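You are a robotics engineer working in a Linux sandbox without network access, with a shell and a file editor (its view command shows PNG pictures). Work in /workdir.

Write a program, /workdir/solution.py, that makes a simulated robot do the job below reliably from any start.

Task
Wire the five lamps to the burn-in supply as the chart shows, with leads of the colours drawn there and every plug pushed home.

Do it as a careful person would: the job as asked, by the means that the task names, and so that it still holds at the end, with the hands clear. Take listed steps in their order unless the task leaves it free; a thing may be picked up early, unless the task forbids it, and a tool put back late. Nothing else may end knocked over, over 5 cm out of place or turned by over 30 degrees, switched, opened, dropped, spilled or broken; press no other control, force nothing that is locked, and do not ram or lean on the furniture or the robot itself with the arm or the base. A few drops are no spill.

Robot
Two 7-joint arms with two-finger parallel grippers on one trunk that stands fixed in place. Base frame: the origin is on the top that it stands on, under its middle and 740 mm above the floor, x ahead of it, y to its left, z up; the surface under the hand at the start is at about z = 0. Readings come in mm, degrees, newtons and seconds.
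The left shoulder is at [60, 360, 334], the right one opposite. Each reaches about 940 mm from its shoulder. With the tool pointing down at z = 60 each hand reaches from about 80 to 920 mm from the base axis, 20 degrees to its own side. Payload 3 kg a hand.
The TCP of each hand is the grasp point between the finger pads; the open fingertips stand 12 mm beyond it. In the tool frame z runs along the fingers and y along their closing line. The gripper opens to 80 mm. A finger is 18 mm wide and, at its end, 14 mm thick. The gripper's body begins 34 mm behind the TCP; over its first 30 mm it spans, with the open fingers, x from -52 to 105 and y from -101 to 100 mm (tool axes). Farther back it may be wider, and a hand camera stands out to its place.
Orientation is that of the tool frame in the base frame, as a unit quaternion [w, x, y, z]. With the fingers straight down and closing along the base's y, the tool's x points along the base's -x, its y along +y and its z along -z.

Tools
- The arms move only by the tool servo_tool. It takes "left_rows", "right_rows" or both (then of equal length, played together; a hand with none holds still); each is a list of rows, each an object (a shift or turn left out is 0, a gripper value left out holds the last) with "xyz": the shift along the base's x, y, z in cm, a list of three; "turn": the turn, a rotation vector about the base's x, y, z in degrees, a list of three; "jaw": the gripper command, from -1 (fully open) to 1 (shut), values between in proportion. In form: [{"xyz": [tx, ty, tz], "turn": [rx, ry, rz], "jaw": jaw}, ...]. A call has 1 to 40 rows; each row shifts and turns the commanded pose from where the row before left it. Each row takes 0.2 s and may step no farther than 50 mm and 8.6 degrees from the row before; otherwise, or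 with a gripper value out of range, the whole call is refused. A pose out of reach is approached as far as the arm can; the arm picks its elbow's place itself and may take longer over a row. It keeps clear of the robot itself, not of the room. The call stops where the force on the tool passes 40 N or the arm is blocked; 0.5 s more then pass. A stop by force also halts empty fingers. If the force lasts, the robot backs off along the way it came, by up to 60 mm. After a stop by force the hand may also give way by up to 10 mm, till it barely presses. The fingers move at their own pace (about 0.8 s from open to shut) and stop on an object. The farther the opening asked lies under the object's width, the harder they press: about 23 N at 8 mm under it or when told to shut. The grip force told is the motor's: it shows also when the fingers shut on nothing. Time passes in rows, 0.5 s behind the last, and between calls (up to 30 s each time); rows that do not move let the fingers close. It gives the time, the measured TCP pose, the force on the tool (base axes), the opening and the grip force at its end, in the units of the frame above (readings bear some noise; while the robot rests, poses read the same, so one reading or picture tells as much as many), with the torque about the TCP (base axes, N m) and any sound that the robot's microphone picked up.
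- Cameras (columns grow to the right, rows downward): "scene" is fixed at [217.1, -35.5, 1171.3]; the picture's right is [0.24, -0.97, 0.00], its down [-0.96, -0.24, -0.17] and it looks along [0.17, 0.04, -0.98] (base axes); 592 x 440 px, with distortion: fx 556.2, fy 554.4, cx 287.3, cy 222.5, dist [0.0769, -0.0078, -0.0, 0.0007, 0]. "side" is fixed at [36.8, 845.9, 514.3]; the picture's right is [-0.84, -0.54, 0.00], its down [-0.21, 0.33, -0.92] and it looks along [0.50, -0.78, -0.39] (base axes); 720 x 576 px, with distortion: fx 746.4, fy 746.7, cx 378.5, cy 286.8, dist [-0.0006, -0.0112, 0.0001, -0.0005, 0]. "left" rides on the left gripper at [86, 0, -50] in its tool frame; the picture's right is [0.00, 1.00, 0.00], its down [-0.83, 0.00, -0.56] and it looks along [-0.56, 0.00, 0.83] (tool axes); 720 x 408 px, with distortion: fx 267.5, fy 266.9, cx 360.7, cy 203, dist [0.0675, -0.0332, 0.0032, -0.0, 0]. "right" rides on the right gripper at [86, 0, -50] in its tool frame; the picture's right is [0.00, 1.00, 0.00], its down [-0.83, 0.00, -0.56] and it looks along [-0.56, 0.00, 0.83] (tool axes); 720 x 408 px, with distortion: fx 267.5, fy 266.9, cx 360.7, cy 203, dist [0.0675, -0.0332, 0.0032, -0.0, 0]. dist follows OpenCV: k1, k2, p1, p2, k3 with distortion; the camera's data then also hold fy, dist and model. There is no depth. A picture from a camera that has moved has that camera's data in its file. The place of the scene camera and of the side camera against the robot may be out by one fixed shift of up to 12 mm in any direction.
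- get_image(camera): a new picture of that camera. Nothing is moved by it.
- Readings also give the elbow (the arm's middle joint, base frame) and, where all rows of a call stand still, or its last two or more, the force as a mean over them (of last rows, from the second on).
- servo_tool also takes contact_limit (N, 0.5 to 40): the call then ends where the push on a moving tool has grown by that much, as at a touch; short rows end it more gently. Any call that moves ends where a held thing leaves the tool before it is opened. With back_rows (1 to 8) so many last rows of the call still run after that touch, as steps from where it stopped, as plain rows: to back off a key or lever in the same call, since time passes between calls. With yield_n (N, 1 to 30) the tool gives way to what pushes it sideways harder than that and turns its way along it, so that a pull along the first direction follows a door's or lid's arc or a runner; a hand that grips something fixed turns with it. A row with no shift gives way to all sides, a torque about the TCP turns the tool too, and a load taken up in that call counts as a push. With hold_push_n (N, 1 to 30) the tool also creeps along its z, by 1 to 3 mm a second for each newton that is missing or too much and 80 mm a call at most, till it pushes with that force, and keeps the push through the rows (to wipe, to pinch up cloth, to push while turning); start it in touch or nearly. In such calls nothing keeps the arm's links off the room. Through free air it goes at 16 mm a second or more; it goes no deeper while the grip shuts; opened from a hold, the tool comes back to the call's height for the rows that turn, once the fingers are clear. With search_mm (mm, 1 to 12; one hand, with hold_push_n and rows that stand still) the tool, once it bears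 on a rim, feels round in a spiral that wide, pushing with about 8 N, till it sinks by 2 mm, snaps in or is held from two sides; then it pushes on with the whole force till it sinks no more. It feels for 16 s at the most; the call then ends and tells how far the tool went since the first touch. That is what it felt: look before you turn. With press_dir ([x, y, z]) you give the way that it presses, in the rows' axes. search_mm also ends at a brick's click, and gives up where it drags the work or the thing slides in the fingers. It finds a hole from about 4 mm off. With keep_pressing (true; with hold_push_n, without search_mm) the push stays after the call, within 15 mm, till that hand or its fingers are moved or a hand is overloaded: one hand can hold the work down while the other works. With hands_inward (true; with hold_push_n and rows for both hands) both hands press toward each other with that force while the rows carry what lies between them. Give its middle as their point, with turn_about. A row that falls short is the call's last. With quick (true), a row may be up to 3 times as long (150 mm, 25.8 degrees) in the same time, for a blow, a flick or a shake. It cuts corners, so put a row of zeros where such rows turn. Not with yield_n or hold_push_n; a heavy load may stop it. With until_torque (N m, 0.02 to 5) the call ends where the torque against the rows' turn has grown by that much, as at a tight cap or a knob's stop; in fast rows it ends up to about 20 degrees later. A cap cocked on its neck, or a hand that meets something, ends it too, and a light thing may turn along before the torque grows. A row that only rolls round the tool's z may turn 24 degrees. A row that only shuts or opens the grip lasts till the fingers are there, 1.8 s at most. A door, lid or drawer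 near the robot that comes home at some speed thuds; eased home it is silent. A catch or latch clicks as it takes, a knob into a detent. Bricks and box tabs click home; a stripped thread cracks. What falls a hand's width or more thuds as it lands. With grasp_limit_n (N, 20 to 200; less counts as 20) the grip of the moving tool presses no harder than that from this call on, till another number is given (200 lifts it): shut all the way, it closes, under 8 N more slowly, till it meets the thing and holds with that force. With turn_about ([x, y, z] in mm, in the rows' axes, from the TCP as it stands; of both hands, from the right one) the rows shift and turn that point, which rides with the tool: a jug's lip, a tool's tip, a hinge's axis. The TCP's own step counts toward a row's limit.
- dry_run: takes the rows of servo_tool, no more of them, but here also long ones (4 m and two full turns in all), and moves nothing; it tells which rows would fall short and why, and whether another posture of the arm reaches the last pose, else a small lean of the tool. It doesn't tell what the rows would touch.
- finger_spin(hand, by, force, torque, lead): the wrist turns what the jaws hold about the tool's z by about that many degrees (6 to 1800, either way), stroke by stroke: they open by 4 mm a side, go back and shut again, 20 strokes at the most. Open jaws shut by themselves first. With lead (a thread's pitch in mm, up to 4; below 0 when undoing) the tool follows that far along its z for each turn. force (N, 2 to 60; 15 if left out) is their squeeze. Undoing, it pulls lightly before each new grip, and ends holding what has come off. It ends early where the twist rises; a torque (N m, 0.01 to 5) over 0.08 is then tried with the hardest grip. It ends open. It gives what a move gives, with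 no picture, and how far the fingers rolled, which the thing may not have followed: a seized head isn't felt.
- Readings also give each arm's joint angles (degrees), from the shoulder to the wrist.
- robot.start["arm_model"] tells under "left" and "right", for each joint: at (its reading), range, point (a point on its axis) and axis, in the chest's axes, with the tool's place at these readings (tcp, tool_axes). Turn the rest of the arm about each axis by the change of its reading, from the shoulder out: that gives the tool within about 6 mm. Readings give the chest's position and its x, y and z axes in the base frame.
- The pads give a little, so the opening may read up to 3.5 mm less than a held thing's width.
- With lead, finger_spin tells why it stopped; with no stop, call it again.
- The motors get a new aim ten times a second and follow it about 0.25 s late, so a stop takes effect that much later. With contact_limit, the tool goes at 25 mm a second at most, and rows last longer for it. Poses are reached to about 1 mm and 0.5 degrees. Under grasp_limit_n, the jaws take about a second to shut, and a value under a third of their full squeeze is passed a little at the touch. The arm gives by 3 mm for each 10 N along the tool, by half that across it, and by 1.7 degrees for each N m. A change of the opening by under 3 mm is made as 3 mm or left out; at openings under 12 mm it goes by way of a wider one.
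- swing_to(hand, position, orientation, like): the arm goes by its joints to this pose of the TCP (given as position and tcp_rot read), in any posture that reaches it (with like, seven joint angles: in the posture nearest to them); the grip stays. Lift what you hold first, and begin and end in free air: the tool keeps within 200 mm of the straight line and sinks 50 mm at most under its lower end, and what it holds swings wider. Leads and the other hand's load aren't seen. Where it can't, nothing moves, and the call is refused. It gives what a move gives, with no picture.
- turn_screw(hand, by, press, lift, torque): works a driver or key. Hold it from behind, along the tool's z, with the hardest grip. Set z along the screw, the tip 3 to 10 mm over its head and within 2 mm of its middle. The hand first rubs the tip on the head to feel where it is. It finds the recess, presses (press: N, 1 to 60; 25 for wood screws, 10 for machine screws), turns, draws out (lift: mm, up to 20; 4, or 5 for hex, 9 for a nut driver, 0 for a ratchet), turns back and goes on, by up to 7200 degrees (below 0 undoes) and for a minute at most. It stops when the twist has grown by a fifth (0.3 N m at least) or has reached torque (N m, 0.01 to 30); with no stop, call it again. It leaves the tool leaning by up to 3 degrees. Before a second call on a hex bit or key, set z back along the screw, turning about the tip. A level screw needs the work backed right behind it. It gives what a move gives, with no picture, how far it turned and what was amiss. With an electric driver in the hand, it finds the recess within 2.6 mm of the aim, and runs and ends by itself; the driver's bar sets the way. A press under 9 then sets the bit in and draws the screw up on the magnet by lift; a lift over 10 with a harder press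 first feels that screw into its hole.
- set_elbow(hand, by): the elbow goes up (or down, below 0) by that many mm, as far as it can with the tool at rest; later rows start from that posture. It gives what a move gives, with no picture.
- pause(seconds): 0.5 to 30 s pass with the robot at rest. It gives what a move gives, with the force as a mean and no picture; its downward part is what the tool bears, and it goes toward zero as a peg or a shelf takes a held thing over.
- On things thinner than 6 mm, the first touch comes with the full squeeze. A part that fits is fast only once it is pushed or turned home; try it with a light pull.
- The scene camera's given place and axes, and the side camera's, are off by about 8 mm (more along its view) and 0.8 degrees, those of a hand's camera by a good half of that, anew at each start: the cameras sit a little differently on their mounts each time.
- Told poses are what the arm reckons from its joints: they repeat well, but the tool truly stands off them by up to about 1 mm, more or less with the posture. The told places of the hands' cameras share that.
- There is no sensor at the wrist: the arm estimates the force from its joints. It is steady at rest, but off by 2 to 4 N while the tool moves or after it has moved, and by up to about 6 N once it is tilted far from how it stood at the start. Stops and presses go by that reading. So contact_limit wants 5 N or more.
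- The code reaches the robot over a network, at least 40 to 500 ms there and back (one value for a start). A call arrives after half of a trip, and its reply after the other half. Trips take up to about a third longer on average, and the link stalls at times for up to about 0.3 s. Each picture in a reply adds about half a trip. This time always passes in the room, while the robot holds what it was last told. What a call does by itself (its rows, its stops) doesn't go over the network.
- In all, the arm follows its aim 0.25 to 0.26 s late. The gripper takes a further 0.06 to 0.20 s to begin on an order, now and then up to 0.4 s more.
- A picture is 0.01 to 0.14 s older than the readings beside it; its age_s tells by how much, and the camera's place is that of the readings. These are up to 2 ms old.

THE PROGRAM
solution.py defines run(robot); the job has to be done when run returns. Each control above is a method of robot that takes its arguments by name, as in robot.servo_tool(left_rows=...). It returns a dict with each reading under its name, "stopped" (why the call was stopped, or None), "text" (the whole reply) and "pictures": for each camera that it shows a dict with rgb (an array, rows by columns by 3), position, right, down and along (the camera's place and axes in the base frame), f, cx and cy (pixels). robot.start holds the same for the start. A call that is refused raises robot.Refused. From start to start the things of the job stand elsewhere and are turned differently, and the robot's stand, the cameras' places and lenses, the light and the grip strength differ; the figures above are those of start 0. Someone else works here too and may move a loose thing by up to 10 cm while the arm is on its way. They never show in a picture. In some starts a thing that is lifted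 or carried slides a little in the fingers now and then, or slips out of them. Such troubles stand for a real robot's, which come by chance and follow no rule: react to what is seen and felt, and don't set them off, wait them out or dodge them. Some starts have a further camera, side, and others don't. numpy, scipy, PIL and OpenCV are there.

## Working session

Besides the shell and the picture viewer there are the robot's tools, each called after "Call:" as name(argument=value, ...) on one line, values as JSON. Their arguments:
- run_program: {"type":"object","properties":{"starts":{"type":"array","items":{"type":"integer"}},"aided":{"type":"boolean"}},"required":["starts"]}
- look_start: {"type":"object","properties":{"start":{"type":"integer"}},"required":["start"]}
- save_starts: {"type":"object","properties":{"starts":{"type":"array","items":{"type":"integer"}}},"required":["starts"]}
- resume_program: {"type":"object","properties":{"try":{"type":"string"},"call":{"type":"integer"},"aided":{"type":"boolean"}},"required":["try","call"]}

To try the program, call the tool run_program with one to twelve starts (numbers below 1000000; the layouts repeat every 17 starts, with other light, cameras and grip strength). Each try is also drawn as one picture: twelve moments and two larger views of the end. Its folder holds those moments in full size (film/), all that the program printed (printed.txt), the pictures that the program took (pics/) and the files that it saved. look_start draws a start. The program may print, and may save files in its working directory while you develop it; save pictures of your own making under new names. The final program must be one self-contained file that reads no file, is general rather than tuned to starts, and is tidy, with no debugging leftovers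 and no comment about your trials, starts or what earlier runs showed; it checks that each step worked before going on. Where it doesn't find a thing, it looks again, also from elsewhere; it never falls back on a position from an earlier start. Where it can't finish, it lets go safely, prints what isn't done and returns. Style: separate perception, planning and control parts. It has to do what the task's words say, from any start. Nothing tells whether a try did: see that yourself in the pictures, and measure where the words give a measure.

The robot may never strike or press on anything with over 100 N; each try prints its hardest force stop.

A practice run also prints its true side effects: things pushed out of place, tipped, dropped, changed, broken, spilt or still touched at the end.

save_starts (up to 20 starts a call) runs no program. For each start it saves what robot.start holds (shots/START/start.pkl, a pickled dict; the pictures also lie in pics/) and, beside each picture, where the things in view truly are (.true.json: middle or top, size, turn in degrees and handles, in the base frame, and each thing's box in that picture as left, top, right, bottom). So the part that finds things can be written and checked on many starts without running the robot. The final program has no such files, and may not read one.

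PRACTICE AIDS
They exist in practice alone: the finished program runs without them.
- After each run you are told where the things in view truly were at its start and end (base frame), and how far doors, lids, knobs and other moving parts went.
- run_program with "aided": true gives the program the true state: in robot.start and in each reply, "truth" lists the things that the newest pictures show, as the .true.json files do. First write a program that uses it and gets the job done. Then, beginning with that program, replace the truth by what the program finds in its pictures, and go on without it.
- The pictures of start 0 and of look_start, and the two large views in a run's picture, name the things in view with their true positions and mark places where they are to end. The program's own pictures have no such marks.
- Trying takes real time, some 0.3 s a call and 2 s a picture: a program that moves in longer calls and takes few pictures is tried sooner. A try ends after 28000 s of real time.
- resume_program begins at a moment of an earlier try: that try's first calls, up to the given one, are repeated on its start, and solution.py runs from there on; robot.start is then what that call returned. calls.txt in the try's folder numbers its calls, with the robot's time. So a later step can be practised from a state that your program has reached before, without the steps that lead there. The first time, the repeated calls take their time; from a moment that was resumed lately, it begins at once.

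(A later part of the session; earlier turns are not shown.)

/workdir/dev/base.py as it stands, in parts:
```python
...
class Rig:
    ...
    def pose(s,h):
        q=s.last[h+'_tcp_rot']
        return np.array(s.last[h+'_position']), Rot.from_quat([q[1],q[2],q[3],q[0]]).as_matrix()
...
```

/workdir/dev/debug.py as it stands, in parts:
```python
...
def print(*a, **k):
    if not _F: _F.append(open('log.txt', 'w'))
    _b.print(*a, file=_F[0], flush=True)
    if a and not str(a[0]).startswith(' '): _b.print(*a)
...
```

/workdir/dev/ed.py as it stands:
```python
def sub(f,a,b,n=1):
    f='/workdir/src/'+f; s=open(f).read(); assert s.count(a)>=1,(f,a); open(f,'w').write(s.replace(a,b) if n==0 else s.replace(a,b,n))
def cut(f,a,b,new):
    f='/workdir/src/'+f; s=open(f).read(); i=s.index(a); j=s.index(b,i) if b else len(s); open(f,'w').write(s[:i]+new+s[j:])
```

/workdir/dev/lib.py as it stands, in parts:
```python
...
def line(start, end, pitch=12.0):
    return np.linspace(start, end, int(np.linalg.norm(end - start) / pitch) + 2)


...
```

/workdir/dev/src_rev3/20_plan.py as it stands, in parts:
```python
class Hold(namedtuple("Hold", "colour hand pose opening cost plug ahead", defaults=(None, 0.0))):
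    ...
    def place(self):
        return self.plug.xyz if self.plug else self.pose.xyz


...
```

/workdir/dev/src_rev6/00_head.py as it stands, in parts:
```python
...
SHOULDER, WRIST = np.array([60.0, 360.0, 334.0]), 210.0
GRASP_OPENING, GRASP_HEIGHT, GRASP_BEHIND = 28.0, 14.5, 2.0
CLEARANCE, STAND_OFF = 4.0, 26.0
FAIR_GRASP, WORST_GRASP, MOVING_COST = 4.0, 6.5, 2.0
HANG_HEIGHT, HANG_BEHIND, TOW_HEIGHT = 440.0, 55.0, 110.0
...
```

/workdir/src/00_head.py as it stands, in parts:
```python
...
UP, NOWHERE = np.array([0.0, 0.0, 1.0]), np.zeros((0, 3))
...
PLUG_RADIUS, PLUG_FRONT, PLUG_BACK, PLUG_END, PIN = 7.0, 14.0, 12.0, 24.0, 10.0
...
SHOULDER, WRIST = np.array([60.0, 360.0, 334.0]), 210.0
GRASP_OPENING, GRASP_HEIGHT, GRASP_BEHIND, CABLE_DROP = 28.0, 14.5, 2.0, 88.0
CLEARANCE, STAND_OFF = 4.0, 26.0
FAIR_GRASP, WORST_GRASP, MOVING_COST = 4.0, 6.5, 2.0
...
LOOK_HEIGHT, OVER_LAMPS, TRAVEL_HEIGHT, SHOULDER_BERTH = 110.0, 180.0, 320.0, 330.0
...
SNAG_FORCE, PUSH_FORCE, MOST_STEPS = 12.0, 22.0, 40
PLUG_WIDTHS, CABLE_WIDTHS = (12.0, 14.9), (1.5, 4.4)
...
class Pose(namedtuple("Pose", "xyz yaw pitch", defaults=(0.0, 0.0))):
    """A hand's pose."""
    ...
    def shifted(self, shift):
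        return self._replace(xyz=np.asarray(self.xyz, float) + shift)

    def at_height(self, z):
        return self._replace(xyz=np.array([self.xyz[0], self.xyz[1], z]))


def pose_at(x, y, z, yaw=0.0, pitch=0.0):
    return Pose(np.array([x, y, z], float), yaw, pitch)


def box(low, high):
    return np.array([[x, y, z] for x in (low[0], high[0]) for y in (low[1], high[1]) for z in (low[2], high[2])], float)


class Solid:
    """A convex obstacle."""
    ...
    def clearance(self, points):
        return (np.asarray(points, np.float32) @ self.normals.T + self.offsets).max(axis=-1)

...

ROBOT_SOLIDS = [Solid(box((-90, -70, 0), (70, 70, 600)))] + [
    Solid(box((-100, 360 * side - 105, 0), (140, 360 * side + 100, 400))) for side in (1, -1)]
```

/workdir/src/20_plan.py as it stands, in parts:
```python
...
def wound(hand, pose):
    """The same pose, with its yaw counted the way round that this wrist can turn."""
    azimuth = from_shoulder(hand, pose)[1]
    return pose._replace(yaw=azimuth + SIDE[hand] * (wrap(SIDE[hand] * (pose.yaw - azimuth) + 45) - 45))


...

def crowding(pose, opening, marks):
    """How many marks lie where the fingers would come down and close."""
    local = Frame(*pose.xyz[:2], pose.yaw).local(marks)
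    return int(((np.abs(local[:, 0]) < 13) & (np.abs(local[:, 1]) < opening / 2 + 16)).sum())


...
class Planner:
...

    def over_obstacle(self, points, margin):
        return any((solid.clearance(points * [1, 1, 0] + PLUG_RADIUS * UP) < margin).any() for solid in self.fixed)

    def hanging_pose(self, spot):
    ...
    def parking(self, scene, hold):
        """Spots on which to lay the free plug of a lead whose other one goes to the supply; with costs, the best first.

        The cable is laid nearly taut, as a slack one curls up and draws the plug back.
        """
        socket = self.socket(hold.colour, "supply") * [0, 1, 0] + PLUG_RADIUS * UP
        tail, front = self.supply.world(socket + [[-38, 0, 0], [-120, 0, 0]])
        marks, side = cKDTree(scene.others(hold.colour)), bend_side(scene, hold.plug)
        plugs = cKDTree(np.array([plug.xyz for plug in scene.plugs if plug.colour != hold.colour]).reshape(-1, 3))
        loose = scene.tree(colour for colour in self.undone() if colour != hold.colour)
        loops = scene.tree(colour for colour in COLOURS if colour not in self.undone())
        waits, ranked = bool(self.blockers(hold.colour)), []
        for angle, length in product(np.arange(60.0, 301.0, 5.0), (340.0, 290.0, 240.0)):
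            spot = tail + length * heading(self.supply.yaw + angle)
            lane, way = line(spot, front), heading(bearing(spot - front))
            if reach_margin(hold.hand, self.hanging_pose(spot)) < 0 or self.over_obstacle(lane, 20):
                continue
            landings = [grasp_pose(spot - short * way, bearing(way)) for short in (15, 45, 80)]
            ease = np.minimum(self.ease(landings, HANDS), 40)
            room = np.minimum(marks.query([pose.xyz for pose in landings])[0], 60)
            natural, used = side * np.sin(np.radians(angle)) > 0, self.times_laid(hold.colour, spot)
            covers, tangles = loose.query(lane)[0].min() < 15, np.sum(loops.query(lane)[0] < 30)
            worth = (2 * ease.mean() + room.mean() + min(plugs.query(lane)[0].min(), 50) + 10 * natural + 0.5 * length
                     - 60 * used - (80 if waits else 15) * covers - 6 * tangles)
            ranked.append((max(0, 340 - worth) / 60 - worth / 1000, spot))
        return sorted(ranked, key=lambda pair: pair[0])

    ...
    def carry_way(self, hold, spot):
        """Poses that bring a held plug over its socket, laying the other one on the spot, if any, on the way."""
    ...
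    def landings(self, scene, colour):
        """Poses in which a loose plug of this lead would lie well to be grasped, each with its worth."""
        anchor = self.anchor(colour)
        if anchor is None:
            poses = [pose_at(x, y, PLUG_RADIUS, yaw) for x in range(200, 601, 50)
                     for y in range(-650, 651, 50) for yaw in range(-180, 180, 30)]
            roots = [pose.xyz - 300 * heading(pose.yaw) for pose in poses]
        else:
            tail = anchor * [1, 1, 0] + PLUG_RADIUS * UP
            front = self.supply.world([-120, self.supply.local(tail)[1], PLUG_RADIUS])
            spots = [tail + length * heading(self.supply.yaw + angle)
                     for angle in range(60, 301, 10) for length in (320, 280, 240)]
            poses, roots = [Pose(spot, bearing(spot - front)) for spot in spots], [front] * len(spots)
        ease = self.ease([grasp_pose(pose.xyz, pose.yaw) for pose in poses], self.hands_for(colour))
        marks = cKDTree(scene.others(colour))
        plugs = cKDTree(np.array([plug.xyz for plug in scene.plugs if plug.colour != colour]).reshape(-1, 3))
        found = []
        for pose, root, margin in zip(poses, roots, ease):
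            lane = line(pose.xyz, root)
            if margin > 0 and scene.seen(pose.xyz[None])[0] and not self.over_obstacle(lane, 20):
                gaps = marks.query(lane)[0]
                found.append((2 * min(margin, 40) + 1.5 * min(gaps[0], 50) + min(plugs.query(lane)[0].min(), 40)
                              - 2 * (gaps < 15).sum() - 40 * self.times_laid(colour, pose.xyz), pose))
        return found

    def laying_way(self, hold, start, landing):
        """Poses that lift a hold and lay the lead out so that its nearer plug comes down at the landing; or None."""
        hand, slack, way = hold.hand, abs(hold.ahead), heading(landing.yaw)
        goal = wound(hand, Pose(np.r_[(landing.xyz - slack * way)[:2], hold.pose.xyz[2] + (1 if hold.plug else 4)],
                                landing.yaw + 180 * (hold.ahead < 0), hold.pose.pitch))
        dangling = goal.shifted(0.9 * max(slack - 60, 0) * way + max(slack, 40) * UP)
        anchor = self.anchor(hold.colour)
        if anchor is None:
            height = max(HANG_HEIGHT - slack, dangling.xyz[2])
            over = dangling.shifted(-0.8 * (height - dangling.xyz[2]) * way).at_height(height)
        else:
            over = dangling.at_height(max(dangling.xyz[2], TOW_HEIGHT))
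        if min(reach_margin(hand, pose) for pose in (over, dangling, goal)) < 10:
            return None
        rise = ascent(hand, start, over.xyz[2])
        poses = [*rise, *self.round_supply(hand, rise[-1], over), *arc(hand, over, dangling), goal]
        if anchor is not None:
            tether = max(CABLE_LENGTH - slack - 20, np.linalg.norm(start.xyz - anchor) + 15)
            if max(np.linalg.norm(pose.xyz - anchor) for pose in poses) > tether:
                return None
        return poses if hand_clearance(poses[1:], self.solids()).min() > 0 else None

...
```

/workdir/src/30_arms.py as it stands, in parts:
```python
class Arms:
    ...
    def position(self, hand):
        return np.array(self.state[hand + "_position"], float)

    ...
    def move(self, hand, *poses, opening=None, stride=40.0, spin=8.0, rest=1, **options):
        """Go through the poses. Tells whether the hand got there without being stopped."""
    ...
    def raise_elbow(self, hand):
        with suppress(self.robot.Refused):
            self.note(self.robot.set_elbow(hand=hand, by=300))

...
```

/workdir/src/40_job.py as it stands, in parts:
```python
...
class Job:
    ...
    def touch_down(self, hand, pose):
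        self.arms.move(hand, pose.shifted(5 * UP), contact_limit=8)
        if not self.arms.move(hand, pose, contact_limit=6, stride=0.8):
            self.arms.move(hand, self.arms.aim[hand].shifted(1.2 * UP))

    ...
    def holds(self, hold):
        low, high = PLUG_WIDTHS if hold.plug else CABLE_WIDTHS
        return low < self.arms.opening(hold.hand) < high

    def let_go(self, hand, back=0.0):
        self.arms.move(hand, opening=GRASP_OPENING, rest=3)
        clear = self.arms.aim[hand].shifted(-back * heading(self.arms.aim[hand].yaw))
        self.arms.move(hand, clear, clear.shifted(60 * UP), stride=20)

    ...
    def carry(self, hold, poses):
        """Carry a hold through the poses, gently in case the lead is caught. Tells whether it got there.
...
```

```bash
cd /workdir; cat src/40_job.py
```

```text
class GiveUp(Exception):
    """The job cannot go on."""


class Job:
    """Runs the work: look, take a plug, push it home, check, and so on till all ten are in."""

    def __init__(self, robot):
        self.arms = Arms(robot)
        self.plan = None
        self.last_hand = "left"

    def view_from(self, hand, pose):
        self.arms.travel(hand, pose, opening=80)
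        return self.arms.look(hand)

    def study(self):
        """Find and read the chart, find the supply, and fit both cameras to it."""
        chart, wiring = self.study_chart()
        supply, supplies = self.find_supply(), {}
        for hand in HANDS:
            self.arms.mounts[hand], supplies[hand] = self.calibrate(hand, supply)
            self.last_hand = hand
        self.plan = Planner(supplies, chart, wiring)

    def study_chart(self):
        for pose in (pose_at(400, 340, 380, 0, -22), pose_at(330, 250, 400, 0, -15), pose_at(450, 450, 380, 0, -22),
                     pose_at(380, 0, 400, 0, -22), pose_at(330, -200, 400, -20, -22)):
            view = self.view_from("left", pose)
            chart = find_chart(view)
            wiring = chart and read_chart(view, chart)
            if wiring:
                return chart, wiring
        raise GiveUp("the chart could not be read")

    def find_supply(self):
        for pose in (pose_at(430, 0, 380, 0, 15), pose_at(430, -150, 400, 0, 10), pose_at(520, 150, 420, 0, 10)):
            supply = find_supply(self.view_from("left", pose))
            if supply:
                return supply
        raise GiveUp("the supply was not found")

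    def calibrate(self, hand, supply):
        pictures, side = [], SIDE[hand]
        self.arms.travel(hand, Pose(supply.world([-50, -40 * side, TRAVEL_HEIGHT]), supply.yaw), opening=80)
        for views in (((-50, 0, 175, 0, -15), (-40, 70, 150, -35, -10), (-55, 0, 90, 0, 0), (-50, -60, 150, 10, -10)),
                      ((-70, -30, 120, 0, -10), (-30, -90, 170, 20, -5), (-40, 20, 140, -20, 0))):
            for x, y, z, yaw, pitch in views:
                pose = Pose(supply.world([x, y * side, z]), supply.yaw + yaw * side, pitch)
                while reach_margin(hand, pose) < 15:
                    pose = pose.shifted(-10 * side * supply.axes[:, 1])
                self.arms.move(hand, pose)
                pictures.append(self.arms.look(hand).picture)
            result = calibrate(pictures, supply)
            if result:
                return result
        raise GiveUp("the supply's sockets were not found")

    def survey(self, wide=False):
        """Map the table in front of the supply and on both sides of it."""
        maps = []
        for hand in (self.last_hand, other(self.last_hand)):
            maps += [TableMap(self.view_from(hand, pose), low, high, 1.5, self.plan.solids())
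                     for pose, low, high in self.plan.lookouts(hand, not maps, wide)]
            self.arms.park(hand)
        return Scene(maps, self.plan.supply)

    def close_look(self, hand, height):
        place = self.arms.aim[hand].xyz
        table = TableMap(self.arms.look(hand), place - 120, place + 120, 0.8, self.plan.solids(), height)
        return Scene([table], self.plan.supply)

    def aim_at(self, hold, exact):
        """Hover over a hold and look at it again from close by. Gives the hold as it is seen now, or None."""
        arms, hand, colour = self.arms, hold.hand, hold.colour
        if not arms.travel(hand, hold.pose.at_height(LOOK_HEIGHT), opening=80):
            return None
        for _ in range(3):
            hover = arms.aim[hand]
            if hold.plug:
                scene = self.close_look(hand, PLUG_RADIUS)
                plug = min(scene.plugs_of(colour), key=lambda plug: np.linalg.norm(plug.xyz - hold.place), default=None)
                seen = plug and self.plan.grasp(scene, plug, hand, exact)
            else:
                seen = self.plan.pinch(self.close_look(hand, 2.0), colour, hand, hold.place, hold.yaw, hold.pose.pitch)
            print("  close", seen)
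            if not seen or seen.cost > WORST_GRASP or abs(seen.pose.yaw - hover.yaw) > 60:
                return None
            hold = seen._replace(ahead=hold.ahead)
            if np.linalg.norm((hold.pose.xyz - hover.xyz)[:2]) < 30 and abs(hold.pose.yaw - hover.yaw) < 15:
                return hold
            if not arms.move(hand, hold.pose.at_height(LOOK_HEIGHT)):
                return None
        return None

    def touch_down(self, hand, pose):
        self.arms.move(hand, pose.shifted(5 * UP), contact_limit=8)
        if not self.arms.move(hand, pose, contact_limit=6, stride=0.8):
            self.arms.move(hand, self.arms.aim[hand].shifted(1.2 * UP))

    def shut_on(self, hold):
        """Lower the fingers round a hold and shut them. Tells whether they hold what they should."""
        arms, hand = self.arms, hold.hand
        if arms.move(hand, hold.pose.shifted(65 * UP), hold.pose.shifted(18 * UP), opening=hold.opening, stride=25):
            self.touch_down(hand, hold.pose if hold.plug else hold.pose.shifted(-3.5 * UP))
            arms.move(hand, opening=0, rest=4)
        return self.holds(hold)

    def holds(self, hold):
        low, high = PLUG_WIDTHS if hold.plug else CABLE_WIDTHS
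        return low < self.arms.opening(hold.hand) < high

    def let_go(self, hand, back=0.0):
        self.arms.move(hand, opening=GRASP_OPENING, rest=3)
        clear = self.arms.aim[hand].shifted(-back * heading(self.arms.aim[hand].yaw))
        self.arms.move(hand, clear, clear.shifted(60 * UP), stride=20)

    def take(self, hold, exact):
        """Take a loose plug or a cable. Gives the hold as taken, or None."""
        self.last_hand = hold.hand
        seen = self.aim_at(hold, exact)
        if seen and self.shut_on(seen):
            return seen
        if seen:
            self.let_go(hold.hand)
        print("MISSED", hold.colour, bool(seen))
        self.plan.failures.append(hold)
        return None

    def take_seated(self, hold):
        """Take hold of a plug in its socket. Tells whether that worked."""
        self.last_hand = hold.hand
        return self.arms.travel(hold.hand, hold.pose.shifted(65 * UP), opening=hold.opening) and self.shut_on(hold)

    def carry(self, hold, poses):
        """Carry a hold through the poses, gently in case the lead is caught. Tells whether it got there.

        At the top of a high way the elbow is raised, or it would stay in the arm's way on the way down.
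        """
        self.plan.on_top = hold.colour
        top = max((count for count, pose in enumerate(poses, 1) if pose.xyz[2] > max(TRAVEL_HEIGHT, poses[-1].xyz[2])
                   and pose.xyz[2] >= max(pose.xyz[2] for pose in poses)), default=0)
        if top:
            if not self.carry(hold, poses[:top]):
                return False
            self.arms.raise_elbow(hold.hand)
        return self.holds(hold) and self.arms.move(hold.hand, *poses[top:], contact_limit=SNAG_FORCE) and self.holds(hold)

    def lay(self, hold, way):
        """Carry a hold along a way that ends on the table, and leave it there. Tells whether it got there.

        A cable is let go while it still hangs: pressed down, it springs up and hooks onto a finger.
        """
        if not way:
            return False
        end = way[-1].shifted((18 if hold.plug else CABLE_DROP) * UP)
        if not self.carry(hold, [*(pose for pose in way[:-1] if hold.plug or pose.xyz[2] > end.xyz[2]), end]):
            return False
        if hold.plug:
            self.touch_down(hold.hand, way[-1])
        self.let_go(hold.hand)
        return True

    def release(self, hand):
        """Lower whatever a hand still holds till it rests on something, and let go."""
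        opening = self.arms.opening(hand)
        if CABLE_WIDTHS[0] < opening < GRASP_OPENING - 8:
            height = GRASP_HEIGHT + (CABLE_DROP if opening < CABLE_WIDTHS[1] else 5)
            self.arms.move(hand, self.arms.aim[hand].at_height(height), contact_limit=8)
        self.let_go(hand)

    def put_back(self, hold):
        """Bring a lead that is caught back to where it was taken."""
        start = self.arms.aim[hold.hand]
        self.plan.failures.append(hold)
        if not self.lay(hold, [*arc(hold.hand, start, hold.pose.at_height(start.xyz[2])), hold.pose]):
            self.release(hold.hand)

    def set_aside(self, scene, hold):
        """Lay a held plug down where it can be taken afresh."""
        layings = self.plan.layings(hold, self.arms.aim[hold.hand], self.plan.landings(scene, hold.colour))
        if not self.lay(hold, next((way for _, _, way in islice(layings, 8) if self.arms.can(hold.hand, *way)), None)):
            self.release(hold.hand)

    def move_lead(self, hold, landing):
        """Lay a lead out afresh, so that a plug of it can be grasped."""
        print(" tow", hold, landing)
        taken = self.take(hold, exact=False)
        if taken:
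            self.plan.used_spots.append((hold.colour, landing.xyz))
        if taken and not self.lay(taken, self.plan.laying_way(taken, self.arms.aim[hold.hand], landing)):
            print("FAILED lay", hold.colour)
            self.put_back(taken)

    def rock(self, hand, seat, snaps):
        """Press a plug that jams in its socket's mouth, and tilt it up and down about that till it snaps in."""
        arms, axis = self.arms, heading(seat.yaw)
        mouth = seat.xyz + (PLUG_FRONT + GRASP_BEHIND) * axis - (GRASP_HEIGHT - PLUG_RADIUS) * UP
        for pitch in (0, -7, -14, -21, 0, 7):
            if arms.heard["snap"] == snaps:
                start = arms.aim[hand]
                tilted = start._replace(pitch=pitch)
                arms.press(hand, axis, PUSH_FORCE, tilted._replace(xyz=mouth + tilted.axes @ start.axes.T @ (start.xyz - mouth)),
                           spin=1.5, rest=4)
                print("   pushed again", pitch)

    def regrip(self, hand, seat):
        """Let a plug that sticks halfway settle in its socket, take it farther back and press it."""
        axis = heading(seat.yaw)
        print("REGRIP")
        self.arms.move(hand, opening=GRASP_OPENING - 6, rest=2)
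        self.arms.move(hand, seat.shifted(-7 * axis), stride=5)
        self.arms.move(hand, opening=0, rest=4)
        if self.arms.opening(hand) > PLUG_WIDTHS[0]:
            self.arms.press(hand, axis, PUSH_FORCE, rest=6)

    def push_home(self, hold):
        """Feel the held plug into its socket. Tells whether it snapped in."""
        arms, hand = self.arms, hold.hand
        seat = self.plan.seat(hand, hold.colour)
        axis, snaps = heading(seat.yaw), arms.heard["snap"]

        def short():
            return (seat.xyz - arms.position(hand)) @ axis

        for up in (0, 5, -4):
            if not self.carry(hold, [seat.shifted(up * UP - STAND_OFF * axis)]):
                return False
            arms.look(hand)
            arms.move(hand, seat.shifted(up * UP - (PIN + 4) * axis), stride=2, contact_limit=6)
            arms.press(hand, axis, PUSH_FORCE - 2, rest=3, search_mm=5)
            if arms.state["stopped"] or short() < 7.5:
                self.rock(hand, seat, snaps)
            stuck = short() < 4
            if stuck and arms.heard["snap"] == snaps:
                self.regrip(hand, seat)
            print("   pushed", hold.colour, hand, np.round(Frame(*seat.xyz[:2], seat.yaw).local(arms.position(hand)) - seat.xyz[2] * UP, 1), arms.heard["snap"] - snaps)
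            if arms.heard["snap"] > snaps:
                return True
            arms.move(hand, arms.aim[hand].shifted((short() - STAND_OFF) * axis), stride=10)
            if stuck:
                break
        return False

    def connect(self, scene, hold, spot):
        """Take a plug, bring it to its socket and push it home."""
        print(" connect", hold, self.plan.next_row(hold.colour), spot)
        end, taken = (hold.colour, self.plan.next_row(hold.colour)), self.take(hold, exact=True)
        if not taken:
            return
        self.arms.look(hold.hand)
        if spot is not None:
            self.plan.used_spots.append((hold.colour, spot))
        if not self.carry(taken, self.plan.carry_way(taken, spot)):
            print("FAILED carry", *end)
            self.put_back(taken)
        elif self.push_home(taken):
            self.plan.plugged.append(end)
            self.let_go(hold.hand, back=15)
        else:
            print("FAILED push", *end)
            self.set_aside(scene, taken)

    def unplug(self, scene, colour):
        """Pull out a lead whose loose plug is out of reach, and lay it out afresh by its other one."""
        row = next(row for row in SOCKETS if (colour, row) in self.plan.plugged)
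        print("UNPLUG", colour, row)
        hold, pops = self.plan.seated_hold(colour, row), self.arms.heard["pop"]
        if self.take_seated(hold):
            self.arms.move(hold.hand, hold.pose.shifted(-STAND_OFF * heading(hold.yaw)), stride=5)
            self.arms.heard["pop"] = pops
            self.plan.plugged.remove((colour, row))
            self.set_aside(scene, hold._replace(pose=hold.pose.at_height(GRASP_HEIGHT)))
        else:
            self.leave_socket(hold, (colour, row))

    def leave_socket(self, hold, end):
        """Open the fingers at a socket; where they had got down and shut on nothing, its plug is out. Tells whether it is."""
        down = self.arms.position(hold.hand)[2] < hold.pose.xyz[2] + 3
        empty = down and self.arms.opening(hold.hand) < PLUG_WIDTHS[0]
        if empty:
            self.plan.plugged.remove(end)
        self.let_go(hold.hand, back=15)
        return empty

    def reseat(self, end):
        """Feel whether a plug is still in its socket, and press it home. Tells whether it had come loose."""
        hold, snaps = self.plan.seated_hold(*end), self.arms.heard["snap"]
        print(" reseat", end)
        if self.take_seated(hold):
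            self.arms.press(hold.hand, heading(hold.yaw), PUSH_FORCE, rest=6)
        return self.leave_socket(hold, end) or self.arms.heard["snap"] > snaps

    def inspect(self):
        """Look whether the plugs are still in, and feel for as many more loose ones as were heard to pop."""
        plan, hand = self.plan, self.last_hand
        pops = self.arms.heard.pop("pop", 0)
        view = self.view_from(hand, Pose(plan.supply.world([65, 0, 330]), plan.supply.yaw, 25))
        cover = {(colour, row): seat_cover(view, plan.supplies[hand], row, plan.wiring[colour][row], colour)
                 for colour, row in plan.plugged}
        print("inspect", pops, [round(value, 2) for value in cover.values()])
        for end in sorted(cover, key=cover.get):
            if cover[end] < 0.1 and end[1] == "supply":
                plan.plugged.remove(end)
                pops -= 1
            elif cover[end] < 0.2 or pops > 0:
                pops -= self.reseat(end)

    def confirm(self):
        """Check all plugs, and press the lamps' ones once more: a tug on a cable can ease them out without a sound."""
        self.inspect()
        for colour in COLOURS:
            if not self.plan.undone():
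                self.reseat((colour, "lamp"))
        return not (self.plan.undone() or self.arms.heard["pop"])

    def step(self):
        """Look at the table and do the most promising thing."""
        plan = self.plan
        for wide, worst in ((False, FAIR_GRASP), (True, WORST_GRASP)):
            scene = self.survey(wide)
            print(" scene", [(p.colour, *np.round(p.xyz[:2]).tolist(), round(p.yaw), round(p.score, 2), len(scene.cable_of(p))) for p in scene.plugs])
            for _, hold, way, spot, landing in islice(plan.tasks(scene, worst), 60):
                if self.arms.can(hold.hand, *self.arms.way_to(hold.hand, hold.pose), *way):
                    return self.move_lead(hold, landing) if landing else self.connect(scene, hold, spot)
        stuck = [colour for colour in plan.wanted() if plan.anchor(colour) is not None]
        if not stuck:
            raise GiveUp("no way was found to take the remaining leads")
        return self.unplug(scene, stuck[0])

    def work(self):
        self.study()
        for steps in range(MOST_STEPS):
            if self.arms.heard["pop"]:
                self.inspect()
            elif self.plan.undone():
                self.step()
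            elif self.confirm():
                print("done in", steps)
                return
        raise GiveUp("too many attempts failed")

    def withdraw(self):
        for hand in (self.last_hand, other(self.last_hand)):
            if self.arms.opening(hand) < GRASP_OPENING - 8:
                self.release(hand)
            self.arms.park(hand)


def run(robot):
    job = Job(robot)
    try:
        job.work()
    except (GiveUp, robot.Refused) as trouble:
        print(f"Not done: {trouble}. Leads not known to be wired:", *(job.plan.undone() if job.plan else COLOURS))
    job.withdraw()
```

```bash
cd /workdir; cat src/10_view.py src/11_supply.py src/12_chart.py src/13_leads.py src/14_scene.py; cat dev/ed.py; cat dev/lg.sh
```

```text
class View:
    """A picture with its camera."""

    def __init__(self, picture, mount=np.zeros(6)):
        self.picture = picture
        self.rgb = picture["rgb"]
        told = np.array([picture["right"], picture["down"], picture["along"]], float).T
        self.position = np.asarray(picture["position"], float) + told @ mount[:3]
        self.axes = told @ Rotation.from_rotvec(mount[3:], degrees=True).as_matrix()
        self.focal = np.array([picture["f"], picture.get("fy", picture["f"])], float)
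        self.centre = np.array([picture["cx"], picture["cy"]], float)
        self.dist = np.asarray(picture.get("dist", np.zeros(5)), float)
        self.finger_row = self.project(picture["position"] + told @ FINGERTIP_FROM_CAMERA)[1] - 4

    def project(self, points):
        """Pixels of base-frame points; far outside the picture for points out of view."""
        seen = (np.asarray(points, float) - self.position) @ self.axes
        depth = np.maximum(seen[..., 2], 1e-3)
        x, y = seen[..., 0] / depth, seen[..., 1] / depth
        k1, k2, p1, p2, k3 = self.dist
        r2 = np.minimum(x * x + y * y, 3.0)
        gain = 1 + r2 * (k1 + r2 * (k2 + r2 * k3))
        bent = np.stack([x * gain + 2 * p1 * x * y + p2 * (r2 + 2 * x * x),
                         y * gain + p1 * (r2 + 2 * y * y) + 2 * p2 * x * y], -1)
        bent = np.where((r2 < 3.0)[..., None], bent, 10.0)
        return bent * self.focal + self.centre

    def rays(self, pixels):
        matrix = np.array([[self.focal[0], 0, self.centre[0]], [0, self.focal[1], self.centre[1]], [0, 0, 1]])
        flat = cv2.undistortPointsIter(np.asarray(pixels, float).reshape(-1, 1, 2), matrix, self.dist,
                                       None, None, (3, 40, 1e-8)).reshape(-1, 2)
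        rays = np.c_[flat, np.ones(len(flat))] @ self.axes.T
        return rays / np.linalg.norm(rays, axis=1, keepdims=True)

    def shows(self, points, border=3):
        pixels = self.project(points)
        size = np.array(self.rgb.shape[1::-1])
        return np.all((pixels > border) & (pixels < size - 1 - border), axis=-1)

    def sample(self, points, image=None):
        """Values of the picture, or of an image like it, at a 2-D array of points."""
        image = self.rgb.astype(np.float32) if image is None else image
        pixels = self.project(points).astype(np.float32)
        return cv2.remap(image, pixels[..., 0], pixels[..., 1], cv2.INTER_LINEAR)


def grid(origin, u_axis, v_axis, u_values, v_values):
    """Points of a plane; rows run along u, columns along v."""
    return (np.asarray(origin, float) + np.asarray(u_values)[:, None, None] * u_axis
            + np.asarray(v_values)[None, :, None] * v_axis)


def ring_match(image, step, radius, band):
    """Correlation at each pixel with a disc's rim, bright inside."""
    half = int(np.ceil((radius + band) / step))
    r = np.hypot(*np.mgrid[-half:half + 1, -half:half + 1]) * step
    ring = (np.abs(r - radius) <= band).astype(np.float32)
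    ring /= ring.sum()
    shape = np.clip((radius - r) / (0.5 * band) + 0.5, 0, 1)
    shape = (shape - (shape * ring).sum())
    kernel = (shape * ring / np.sqrt((shape ** 2 * ring).sum())).astype(np.float32)
    mean = cv2.filter2D(image, -1, ring)
    spread = np.sqrt(np.maximum(cv2.filter2D(image * image, -1, ring) - mean * mean, 0) + 9.0)
    return cv2.filter2D(image, -1, kernel) / spread


def find_row(view, height, pitch, matcher):
    """The frame of the best row of five marks at that height, and its score."""
    step = 2.0
    xs, ys = np.arange(200.0, 950.0, step), np.arange(-700.0, 700.0, step)
    match = matcher(view.sample(grid([0, 0, height], heading(0), heading(90), xs, ys)), step)
    best = (None, 0.0)
    for yaw in np.arange(-45.0, 45.1, 1.0):
        moved = [cv2.warpAffine(match, np.array([[1, 0, -d[1]], [0, 1, -d[0]]]), match.shape[::-1])
                 for d in np.arange(-2, 3)[:, None] * pitch * heading(yaw + 90) / step]
        score = 0.7 * np.mean(moved, axis=0) + 0.3 * np.min(moved, axis=0)
        i, j = np.unravel_index(score.argmax(), score.shape)
        if score[i, j] > best[1]:
            best = (Frame(xs[i], ys[j], yaw), score[i, j])
    return best


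def find_supply(view):
    """The supply's rough frame from its row of five lenses, or None."""
    def lenses(rgb, step):
        return ring_match(np.ascontiguousarray(rgb[..., 2]), step, LENS_RADIUS + 2, 9.0)

    row, score = find_row(view, LENS_Z, SOCKET_PITCH, lenses)
    return Frame(*row.world([-LENS_X, 0, 0])[:2], row.yaw) if score > 0.5 else None


def find_socket(view, supply, socket, reach):
    """Where on its face a socket shows, within reach of where it is expected; or None."""
    place = supply.world(socket)
    sight = place - view.position
    if not view.shows(place, 12) or sight @ supply.axes[:, 0] < 0.45 * np.linalg.norm(sight):
        return None
    step, rim = 0.33, 30
    span = np.arange(-int(reach / step) - rim, int(reach / step) + rim + 1) * step
    points = grid(place, supply.axes[:, 1], UP, span, span)
    red = np.ascontiguousarray(view.sample(points)[..., 0])
    match = -ring_match(red, step, SOCKET_RADIUS, 2.4)[rim:-rim, rim:-rim]
    i, j = np.unravel_index(match.argmax(), match.shape)
    if match[i, j] < 0.85 or min(i, j) == 0 or max(i, j) == len(match) - 1:
        return None
    di, dj = ((a - c) / (2 * (a - 2 * b + c)) for a, b, c in (match[i - 1:i + 2, j], match[i, j - 1:j + 2]))
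    return points[i + rim, j + rim] + step * (di * supply.axes[:, 1] + dj * UP)


def calibrate(pictures, supply):
    """Fit one hand camera's mount and the supply's frame to the sockets in its pictures."""
    sockets = np.vstack(list(SOCKETS.values()))
    guess = np.r_[np.zeros(6), supply.origin[:2], supply.yaw]
    for reach in (20.0, 6.0, 3.0):
        mount, supply = guess[:6], Frame(*guess[6:])
        sightings = []
        for picture in pictures:
            view = View(picture, mount)
            found = [(socket, find_socket(view, supply, socket, reach)) for socket in sockets]
            found = [(socket, view.project(place)) for socket, place in found if place is not None]
            if len(found) >= 2:
                sightings.append((picture, *map(np.array, zip(*found))))
        if len(sightings) < 3:
            return None

        def misses(values):
            frame = Frame(*values[6:])
            errors = [(View(picture, values[:6]).project(frame.world(points)) - pixels).ravel()
                      for picture, points, pixels in sightings]
            return np.concatenate(errors + [values[:3] / 20, values[3:6] / 2])

        fit = least_squares(misses, guess, loss="soft_l1", f_scale=0.5)
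        guess = fit.x
    errors = np.abs(fit.fun[:-6])
    if len(errors) < 30 or np.median(errors) > 0.8:
        return None
    return guess[:6], Frame(*guess[6:])


def amber(rgb):
    """How much like the chart's lamp tiles each colour is."""
    r, g, b = np.moveaxis(rgb, -1, 0)
    return np.clip(np.minimum(r - b, 2.5 * (g - b)) / (r + g + b + 30), 0.0, 0.4)


def find_chart(view):
    """The chart's frame, at the foot of its middle column, from its row of lamp tiles; or None."""
    def tiles(rgb, step):
        likeness = amber(rgb)
        return cv2.GaussianBlur(likeness, None, 12 / step) - cv2.GaussianBlur(likeness, None, 35 / step)

    middle = on_chart(0.0, CHART_TILES)
    row, _ = find_row(view, middle[2], CHART_PITCH, tiles)
    if row is None:
        return None
    along, up = np.meshgrid(np.arange(-175.0, 176.0, 2.0), np.arange(-34.0, 35.0, 2.0))
    off_column = np.abs(along - CHART_PITCH * np.clip(np.round(along / CHART_PITCH), -2, 2))
    reach = np.maximum(off_column, np.abs(up))
    likeness = cv2.GaussianBlur(amber(view.rgb.astype(np.float32)), None, 1.5)
    points = on_chart(along, up + CHART_TILES)

    def misfit(values):
        seen = view.sample(Frame(*values).world(points), likeness)
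        return seen[reach > 26].mean() - seen[(reach > 15) & (reach < 24)].mean()

    guess = np.r_[row.world(-middle)[:2], row.yaw]
    fit = minimize(misfit, guess, method="Nelder-Mead",
                   options={"initial_simplex": guess + np.vstack([np.zeros(3), np.diag([8, 8, 3])]), "xatol": 0.1})
    return Frame(*fit.x) if fit.fun < -0.1 else None


def nearest_hue(ratio):
    """The index in COLOURS of the hue of colours given as ratios to their background."""
    hue = np.degrees(np.arctan2(ratio[..., 2] - ratio[..., 1], ratio[..., 0] - ratio[..., 1]))
    return np.abs(wrap(hue[..., None] - HUES)).argmin(axis=-1)


def read_chart(view, chart):
    """For each lead colour, the index of its socket in each row; None unless all ten ends read well."""
    wiring = {colour: {} for colour in COLOURS}
    for row, height in CHART_STUBS.items():
        for index in range(5):
            along, up = np.meshgrid(CHART_PITCH * (2 - index) + np.arange(-16.0, 17.0), height + np.arange(-6.0, 7.0))
            points = chart.world(on_chart(along, up))
            across = np.median(view.sample(points), axis=0)
            ratio = across / np.maximum(np.percentile(across, 75, axis=0), 1)
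            ink = ratio[np.convolve(ratio.min(axis=1), np.ones(3), "valid").argmin() + 1]
            if not view.shows(points).all() or ink.min() > 0.6:
                return None
            grey = np.ptp(ink) < 0.18 * (1 - ink.min())
            wiring["black" if grey else COLOURS[nearest_hue(ink)]][row] = index
    return wiring if all(len(ends) == 2 for ends in wiring.values()) else None


Plug = namedtuple("Plug", "colour xyz yaw score")


def plug_template(sight):
    """Points round a plug, in the level plane of its axis, and weights: positive on its outline's inside."""
    along, across = np.meshgrid(np.arange(-35.5, 26.0), np.arange(-15.5, 16.0))
    points = np.stack([along, across, 0 * along], -1).reshape(-1, 3)
    ray = points[:, None] + np.linspace(-7, 7, 15)[:, None] * sight / sight[2]
    x, r = ray[..., 0], np.hypot(ray[..., 1], ray[..., 2])
    body = np.maximum(r - PLUG_RADIUS, np.maximum(x - PLUG_FRONT, -PLUG_BACK - x))
    tail = np.maximum(r - np.interp(x, [-PLUG_END - 1, -PLUG_END, -PLUG_BACK], [2.0, 2.7, 4.2]), x)
    outside = np.minimum(body, tail).min(axis=1)
    weights = np.clip(-outside, -1, 1)[outside < 4]
    return points[outside < 4], weights / weights[weights > 0].sum()


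class TableMap:
    """What one picture shows of the leads, as a top-down map with a layer for each colour."""

    def __init__(self, view, low, high, step, solids, height=PLUG_RADIUS):
        self.eye, self.low, self.step = view.position, np.asarray(low[:2], float), step
        self.points = grid([0, 0, height], heading(0), heading(90),
                           np.arange(low[0], high[0], step), np.arange(low[1], high[1], step))
        self.seen = view.shows(self.points) & (view.project(self.points)[..., 1] < view.finger_row)
        for solid in solids:
            self.seen[self.seen] = ~solid.hides(view.position, self.points[self.seen], 3.0)
        rgb = view.sample(self.points)
        ratio = rgb / np.maximum(np.median(rgb[self.seen], axis=0), 1) if self.seen.any() else np.ones_like(rgb)
        ratio = cv2.GaussianBlur(ratio, None, 0.6)
        saturation = np.ptp(ratio, axis=-1) / (ratio.mean(axis=-1) + 0.1)
        hue = nearest_hue(ratio)
        self.layers = {colour: np.clip(1.2 * saturation / level - 0.7, 0, 1) * (hue == index) * self.seen
                       for index, (colour, level) in enumerate(zip(COLOURS, EDGE_SATURATIONS))}
        light = ratio.max(axis=-1)
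        disc = cv2.getStructuringElement(cv2.MORPH_ELLIPSE, (2 * int(15 / step) + 1,) * 2)
        around = cv2.dilate(np.minimum(light, 1.1) * self.seen, disc)
        around = cv2.erode(np.where(self.seen, around, 9).astype(np.float32), disc)
        shade, plain = light / np.maximum(around, 0.15), np.clip(1 - 2 * sum(self.layers.values()), 0, 1) * self.seen
        self.layers["black"] = np.clip((0.72 - shade) / 0.32, 0, 1) * plain
        self.shadowless = {**self.layers, "black": np.clip((0.56 - shade) / 0.2, 0, 1) * plain}
        self.soft = {colour: cv2.GaussianBlur(layer, None, 1.5 / step) for colour, layer in self.layers.items()}
        self.thick = {colour: cv2.GaussianBlur(layer, None, 4.0 / step) for colour, layer in self.layers.items()}

    def values(self, image, points):
        cells = (np.asarray(points)[..., :2] - self.low) / self.step
        return map_coordinates(image, np.moveaxis(cells, -1, 0), order=1)

    def marks(self, colour):
        """The places that show this colour."""
        return self.points[self.layers[colour] > (0.65 if colour == "black" else 0.3)]

    def plugs(self, colour):
        """The plugs of this colour."""
        thick, found = self.thick[colour].copy(), []
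        for _ in range(6):
            if thick.max() < 0.6:
                break
            place = self.points[np.unravel_index(thick.argmax(), thick.shape)]
            plug = self.fit_plug(colour, place)
            thick[np.linalg.norm(self.points - place, axis=-1) < 12] = 0
            if plug.score > 0.66 and all(np.linalg.norm(plug.xyz - other.xyz) > 10 for other in found):
                found.append(plug)
                thick[np.linalg.norm(self.points - plug.xyz, axis=-1) < 22] = 0
        return found

    def fit_plug(self, colour, place):
        def misfit(values, template):
            return -self.values(self.shadowless[colour], Frame(*values).world(template[0])) @ template[1]

        starts = [np.r_[(place + shift * heading(yaw))[:2], yaw] for yaw in range(-180, 180, 15) for shift in (-7, 0, 7)]
        best, fits = min(starts, key=lambda values: misfit(values, PLUG_FROM_ABOVE)), []
        for guess in (best, best + [0, 0, 180]):
            template = plug_template((place - self.eye) @ turn("z", guess[2]))
            simplex = guess + np.vstack([np.zeros(3), np.diag([3, 3, 6])])
            fits.append(minimize(misfit, guess, args=(template,), method="Nelder-Mead",
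                                 options={"initial_simplex": simplex, "xatol": 0.1, "fatol": 1e-3}))
        fit = min(fits, key=lambda fit: fit.fun)
        return Plug(colour, np.r_[fit.x[:2], place[2]], wrap(fit.x[2]), -fit.fun)


PLUG_FROM_ABOVE = plug_template(UP)


def seat_cover(view, supply, row, index, colour):
    """How fully a socket's place is covered by a plug of this colour, seen from above."""
    socket = SOCKETS[row][index]
    middle = supply.world([-40, 0, 0])
    table = TableMap(view, middle - [160, 220, 0], middle + [160, 220, 0], 1.0, [], socket[2])
    body = supply.world(grid(socket, -heading(0), heading(90), np.arange(6.0, 25.0), np.arange(-4.0, 5.0)))
    return float(table.values(table.layers[colour], body).mean())


class Scene:
    """The loose plugs and the cables that some maps show together."""

    def __init__(self, maps, supply):
        self.maps, self.plugs = maps, []
        for plug in sorted((plug for table in maps for colour in COLOURS for plug in table.plugs(colour)),
                           key=lambda plug: -plug.score):
            if all(other.colour != plug.colour or np.linalg.norm(other.xyz - plug.xyz) > 12 for other in self.plugs):
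                self.plugs.append(plug)
        self.marks = {colour: thinned(np.vstack([table.marks(colour) for table in maps])) for colour in COLOURS}
        coloured = cKDTree(np.vstack([self.marks[colour] for colour in COLOURS[:-1]]))
        x, y, _ = supply.local(self.marks["black"]).T
        power_cord = (x > 165) & (y > -450) & (y < 150)
        self.marks["black"] = self.marks["black"][~power_cord & (coloured.query(self.marks["black"])[0] > SHADOW_WIDTH)]

    def plugs_of(self, colour):
        return [plug for plug in self.plugs if plug.colour == colour][:2]

    def others(self, colour):
        """The marks of all leads but this one."""
        return np.vstack([self.marks[other] for other in COLOURS if other != colour])

    def tree(self, colours):
        """The marks of some leads, ready for asking how far off they lie."""
        return cKDTree(np.vstack([NOWHERE] + [self.marks[colour] for colour in colours]))

    def seen(self, points):
        return np.max([table.values(table.seen.astype(np.float32), points) for table in self.maps], axis=0) > 0.5

    def strength(self, colour, points):
        return np.max([table.values(table.soft[colour], points) for table in self.maps], axis=0)

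    def trace(self, colour, start, yaw):
        """Points along a cable, TRACE_STEP apart, followed straight on through crossings."""
        bends, ahead = np.arange(-36.0, 37.0, 4.0), np.arange(2.0, 25.0, 2.0)
        weights = np.exp(-ahead / 12) / np.exp(-ahead / 12).sum()
        path = [np.asarray(start, float)]
        while len(path) < CABLE_LENGTH / TRACE_STEP:
            ways = np.array([heading(yaw + bend) for bend in bends])
            support = self.strength(colour, path[-1] + ways[:, None] * ahead[:, None]) @ weights
            best = (support * (1 - (bends / 70) ** 2)).argmax()
            if support[best] < 0.1:
                break
            yaw += bends[best]
            path.append(path[-1] + TRACE_STEP * ways[best])

    def cable_of(self, plug):
        return self.trace(plug.colour, plug.xyz - PLUG_END * heading(plug.yaw), plug.yaw + 180)

    def piece(self, colour, near):
        """The middle and bearing of the cable where it passes a place, and how unlike a line it is there; or None."""
        marks = self.marks[colour]
        gaps = np.linalg.norm((marks - near)[:, :2], axis=1)
        if not len(marks) or gaps.min() > 25:
            return None
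        piece = marks[np.linalg.norm(marks - marks[gaps.argmin()], axis=1) < 12]
        if len(piece) < 8:
            return None
        spread, axes = np.linalg.eigh(np.cov(piece[:, :2].T))
        return piece.mean(axis=0), bearing(axes[:, 1]), spread[0] / spread[1]

    def length_to_plug(self, colour, start, yaw):
        """How far it is along a cable to the middle of a plug; infinite where none shows."""
        path = self.trace(colour, start, yaw)
        thick = np.max([table.values(table.thick[colour], path) for table in self.maps], axis=0) > 0.74
        return thick.argmax() * TRACE_STEP + PLUG_RADIUS if thick.any() else np.inf


def thinned(points, cell=2.0):
    return points[np.unique(np.round(points[:, :2] / cell), axis=0, return_index=True)[1]]


def line(start, end, pitch=12.0):
    return np.linspace(start, end, int(np.linalg.norm(end - start) / pitch) + 2)



def sub(f,a,b,n=1):
    f='/workdir/src/'+f; s=open(f).read(); assert s.count(a)>=1,(f,a); open(f,'w').write(s.replace(a,b) if n==0 else s.replace(a,b,n))
def cut(f,a,b,new):
    f='/workdir/src/'+f; s=open(f).read(); i=s.index(a); j=s.index(b,i) if b else len(s); open(f,'w').write(s[:i]+new+s[j:])
#!/bin/bash
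# compact log: lg.sh run
grep -E -v '^  #|^ scene' /workdir/runs/$1/log.txt > /dev/null
grep -E '^ (connect|tow)|^  close|pushed|^[A-Za-z]|stopped|out of reach|heard|REFUSED|swing|fall short' /workdir/runs/$1/log.txt | grep -v 'it sank and bears again' | grep -v ' swing ' | sed -E 's/stops so far: [0-9]+, the hardest at [0-9]+ N//; s/, pitch=0.0//g; s/, opening=28.0//; s/, ahead=0.0//' | sed -E 's/Hold\(colour=//; s/pose=Pose\(xyz=array//; s/Pose\(xyz=array//; s/, place=array\([^)]*\)//; s/, plug=Plug\([^)]*\)[^)]*\)//; s/, plug=None//; s/([0-9]\.[0-9])[0-9]+/\1/g; s/hand=//; s/ +/ /g; s/F=\[[^]]*\] //' | cut -c1-${2:-210}
```

```bash
cd /workdir; cp -r src dev/src_rev7; cat > /tmp/e.py <<'EOF'
exec(open('/workdir/dev/ed.py').read())
sub('00_head.py','GRASP_OPENING, GRASP_HEIGHT, GRASP_BEHIND, CABLE_DROP = 28.0, 14.5, 2.0, 88.0\n','GRASP_OPENING, GRASP_HEIGHT, GRASP_BEHIND = 28.0, 14.5, 2.0\nCABLE_DROP, CABLE_RECOIL = 88.0, 42.0\n')
sub('20_plan.py','''        goal = wound(hand, Pose(np.r_[(landing.xyz - slack * way)[:2], hold.pose.xyz[2] + (1 if hold.plug else 4)],
                                landing.yaw + 180 * (hold.ahead < 0), hold.pose.pitch))''','''        place = landing.xyz - max(slack - CABLE_RECOIL, 0) * way
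        goal = wound(hand, Pose(np.r_[place[:2], hold.pose.xyz[2] + 1], landing.yaw + 180 * (hold.ahead < 0), hold.pose.pitch))''')
sub('20_plan.py','''            poses = [pose_at(x, y, PLUG_RADIUS, yaw) for x in range(200, 601, 50)
                     for y in range(-650, 651, 50) for yaw in range(-180, 180, 30)]''','''            poses = [pose_at(x, y, PLUG_RADIUS, yaw) for x in range(200, 551, 50)
                     for y in range(-600, 601, 50) for yaw in range(-180, 180, 30)]''')
sub('20_plan.py','''    def over_obstacle(self, points, margin):
        return any((solid.clearance(points * [1, 1, 0] + PLUG_RADIUS * UP) < margin).any() for solid in self.fixed)
''','''    def free_lane(self, lane):
        """Whether a lead can lie along these points: on the open table and clear of what stands on it."""
        points = lane * [1, 1, 0] + PLUG_RADIUS * UP
        return OPEN_TABLE.clearance(points).max() < 0 and min(solid.clearance(points).min() for solid in self.fixed) > 20
''')
sub('20_plan.py','or self.over_obstacle(lane, 20):','or not self.free_lane(lane):')
sub('20_plan.py','and not self.over_obstacle(lane, 20):','and self.free_lane(lane):')
sub('00_head.py','''ROBOT_SOLIDS = [''','''OPEN_TABLE = Solid(box((-20, -640, 0), (640, 640, 100)))
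ROBOT_SOLIDS = [''')
sub('20_plan.py','''def crowding(pose''','''def retraced(way, place):
    """The poses of a way that come before a place on it, the last one first."""
    gaps = [np.linalg.norm(line(start.xyz, goal.xyz) - place, axis=1).min() for start, goal in zip(way, way[1:])]
    return way[int(np.argmin(gaps))::-1]


def crowding(pose''')
sub('40_job.py','''    def let_go(self, hand, back=0.0):
        self.arms.move(hand, opening=GRASP_OPENING, rest=3)''','''    def let_go(self, hand, back=0.0, opening=GRASP_OPENING):
        self.arms.move(hand, opening=opening, rest=4)''')
cut('40_job.py','    def carry(self','    def set_aside','''    def carry(self, hold, poses):
        """Carry a hold through the poses, gently in case the lead is caught. Tells whether it got there.

        At the top of a high way the elbow is raised, or it would stay in the arm's way on the way down.
        """
        self.plan.on_top = hold.colour
        heights = [pose.xyz[2] for pose in poses]
        top = len(poses) - int(np.argmax(heights[::-1]))
        if top < len(poses) and max(heights) > TRAVEL_HEIGHT:
            if not self.carry(hold, poses[:top]):
                return False
            self.arms.raise_elbow(hold.hand)
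            poses = poses[top:]
        return self.holds(hold) and self.arms.move(hold.hand, *poses, contact_limit=SNAG_FORCE) and self.holds(hold)

    def lay(self, hold, way):
        """Carry a hold along a way that ends on the table, and leave it there. Tells whether it got there.

        A cable is let go while it still hangs: pressed down, it springs up and hooks onto a finger.
        """
        if not way:
            return False
        end = way[-1].shifted((18 if hold.plug else max(CABLE_DROP, 0.7 * abs(hold.ahead))) * UP)
        if not self.carry(hold, [*(pose for pose in way[:-1] if pose.xyz[2] > end.xyz[2]), end]):
            return False
        if hold.plug:
            self.touch_down(hold.hand, way[-1])
        self.let_go(hold.hand, opening=GRASP_OPENING if hold.plug else 80)
        return True

    def release(self, hand):
        """Lower whatever a hand still holds till it rests on something, and let go."""
        opening = self.arms.opening(hand)
        if CABLE_WIDTHS[0] < opening < GRASP_OPENING - 8:
            height = GRASP_HEIGHT + (CABLE_DROP if opening < CABLE_WIDTHS[1] else 5)
            self.arms.move(hand, self.arms.aim[hand].at_height(height), contact_limit=8)
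        self.let_go(hand)

    def put_back(self, hold, way):
        """Bring a lead that is caught back along its way, to where it was taken."""
        self.plan.failures.append(hold)
        if not self.lay(hold, retraced([hold.pose, *(way or [hold.pose])], self.arms.position(hold.hand))):
            self.release(hold.hand)

''')
cut('40_job.py','        if taken:\n            self.plan.used_spots','    def rock','''        if taken:
            self.plan.used_spots.append((hold.colour, landing.xyz))
            way = self.plan.laying_way(taken, self.arms.aim[hold.hand], landing)
            if not self.lay(taken, way):
                print("FAILED lay", hold.colour)
                self.put_back(taken, way)

''')
sub('40_job.py','''        if not self.carry(taken, self.plan.carry_way(taken, spot)):
            print("FAILED carry", *end)
            self.put_back(taken)''','''        way = self.plan.carry_way(taken, spot)
        if not self.carry(taken, way):
            print("FAILED carry", *end)
            self.put_back(taken, way)''')
EOF
python3 /tmp/e.py; dev/build.sh dev/debug.py; cat dev/t13.py; ls runs | tail -12; cat dev/x_tow.py
```

```text
from replay import *; import time,sys
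for run in sys.argv[1:]:
    run,_,ks=run.partition(':'); plan,m,L,scene,n=replay(run)
    for k in map(int,(ks or '0').split(',')):
        sc=scene(k); t=time.time(); print(run,k,{c:plan.delay(sc,c) for c in plan.wanted()}); seen=set()
        for t_ in islice(plan.tasks(sc,4),200):
            if t_.hold.colour in seen: continue
            seen.add(t_.hold.colour); print('  ',round(t_.cost,1),fmt(t_.hold),'skew',round(wrap(t_.hold.pose.yaw-t_.hold.yaw)),'->',t_.spot if t_.landing is None else ('MOVE',t_.landing.xyz,round(t_.landing.yaw)))
        print('  ',round(time.time()-t,1))
018_start28
019_start18
020_start21
021_start27
022_start26
023_start26
024_start26
025_start26
026_start11
026_start12
026_start7
026_start9

def run(robot):
    job = Job(robot); job.study(); plan, arms = job.plan, job.arms; ims = []; last = None
    rng = np.random.default_rng(int(abs(robot.start["left_position"][0]) * 10))
    for n in range(9):
        scene = job.survey()
        if last:
            c, landing, ahead = last; ps = scene.plugs_of(c)
            p = min(ps, key=lambda p: np.linalg.norm(p.xyz - landing.xyz), default=None)
            print("landed", c, round(ahead), p and (Frame(*landing.xyz[:2], landing.yaw).local(p.xyz)[:2].round(), round(wrap(p.yaw - landing.yaw))))
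        last = None
        if n == 8: break
        c = ("red", "green", "orange", "red", "blue", "green", "black", "red")[n]
        holds = [h for h in plan.handles(scene, c) if not h.plug and h.cost < 4][:30]; landings = plan.landings(scene, c)
        for k in rng.permutation(len(holds))[:6]:
            h = holds[k]; opt = next(plan.layings(h, h.pose, landings), None)
            if opt and arms.can(h.hand, *arms.way_to(h.hand, h.pose), *opt[2]):
                before = len(plan.failures); job.move_lead(h, opt[1])
                arms.move(h.hand, arms.aim[h.hand].at_height(220), opening=80)
                ims.append(cv2.resize(arms.look(h.hand).rgb[::-1, ::-1], None, fx=.3, fy=.3))
                last = (c, opt[1], h.ahead) if len(plan.failures) == before else None
                break
    cv2.imwrite("hook.png", np.hstack(ims + [0 * ims[0]] * (8 - len(ims)))[..., ::-1])
```

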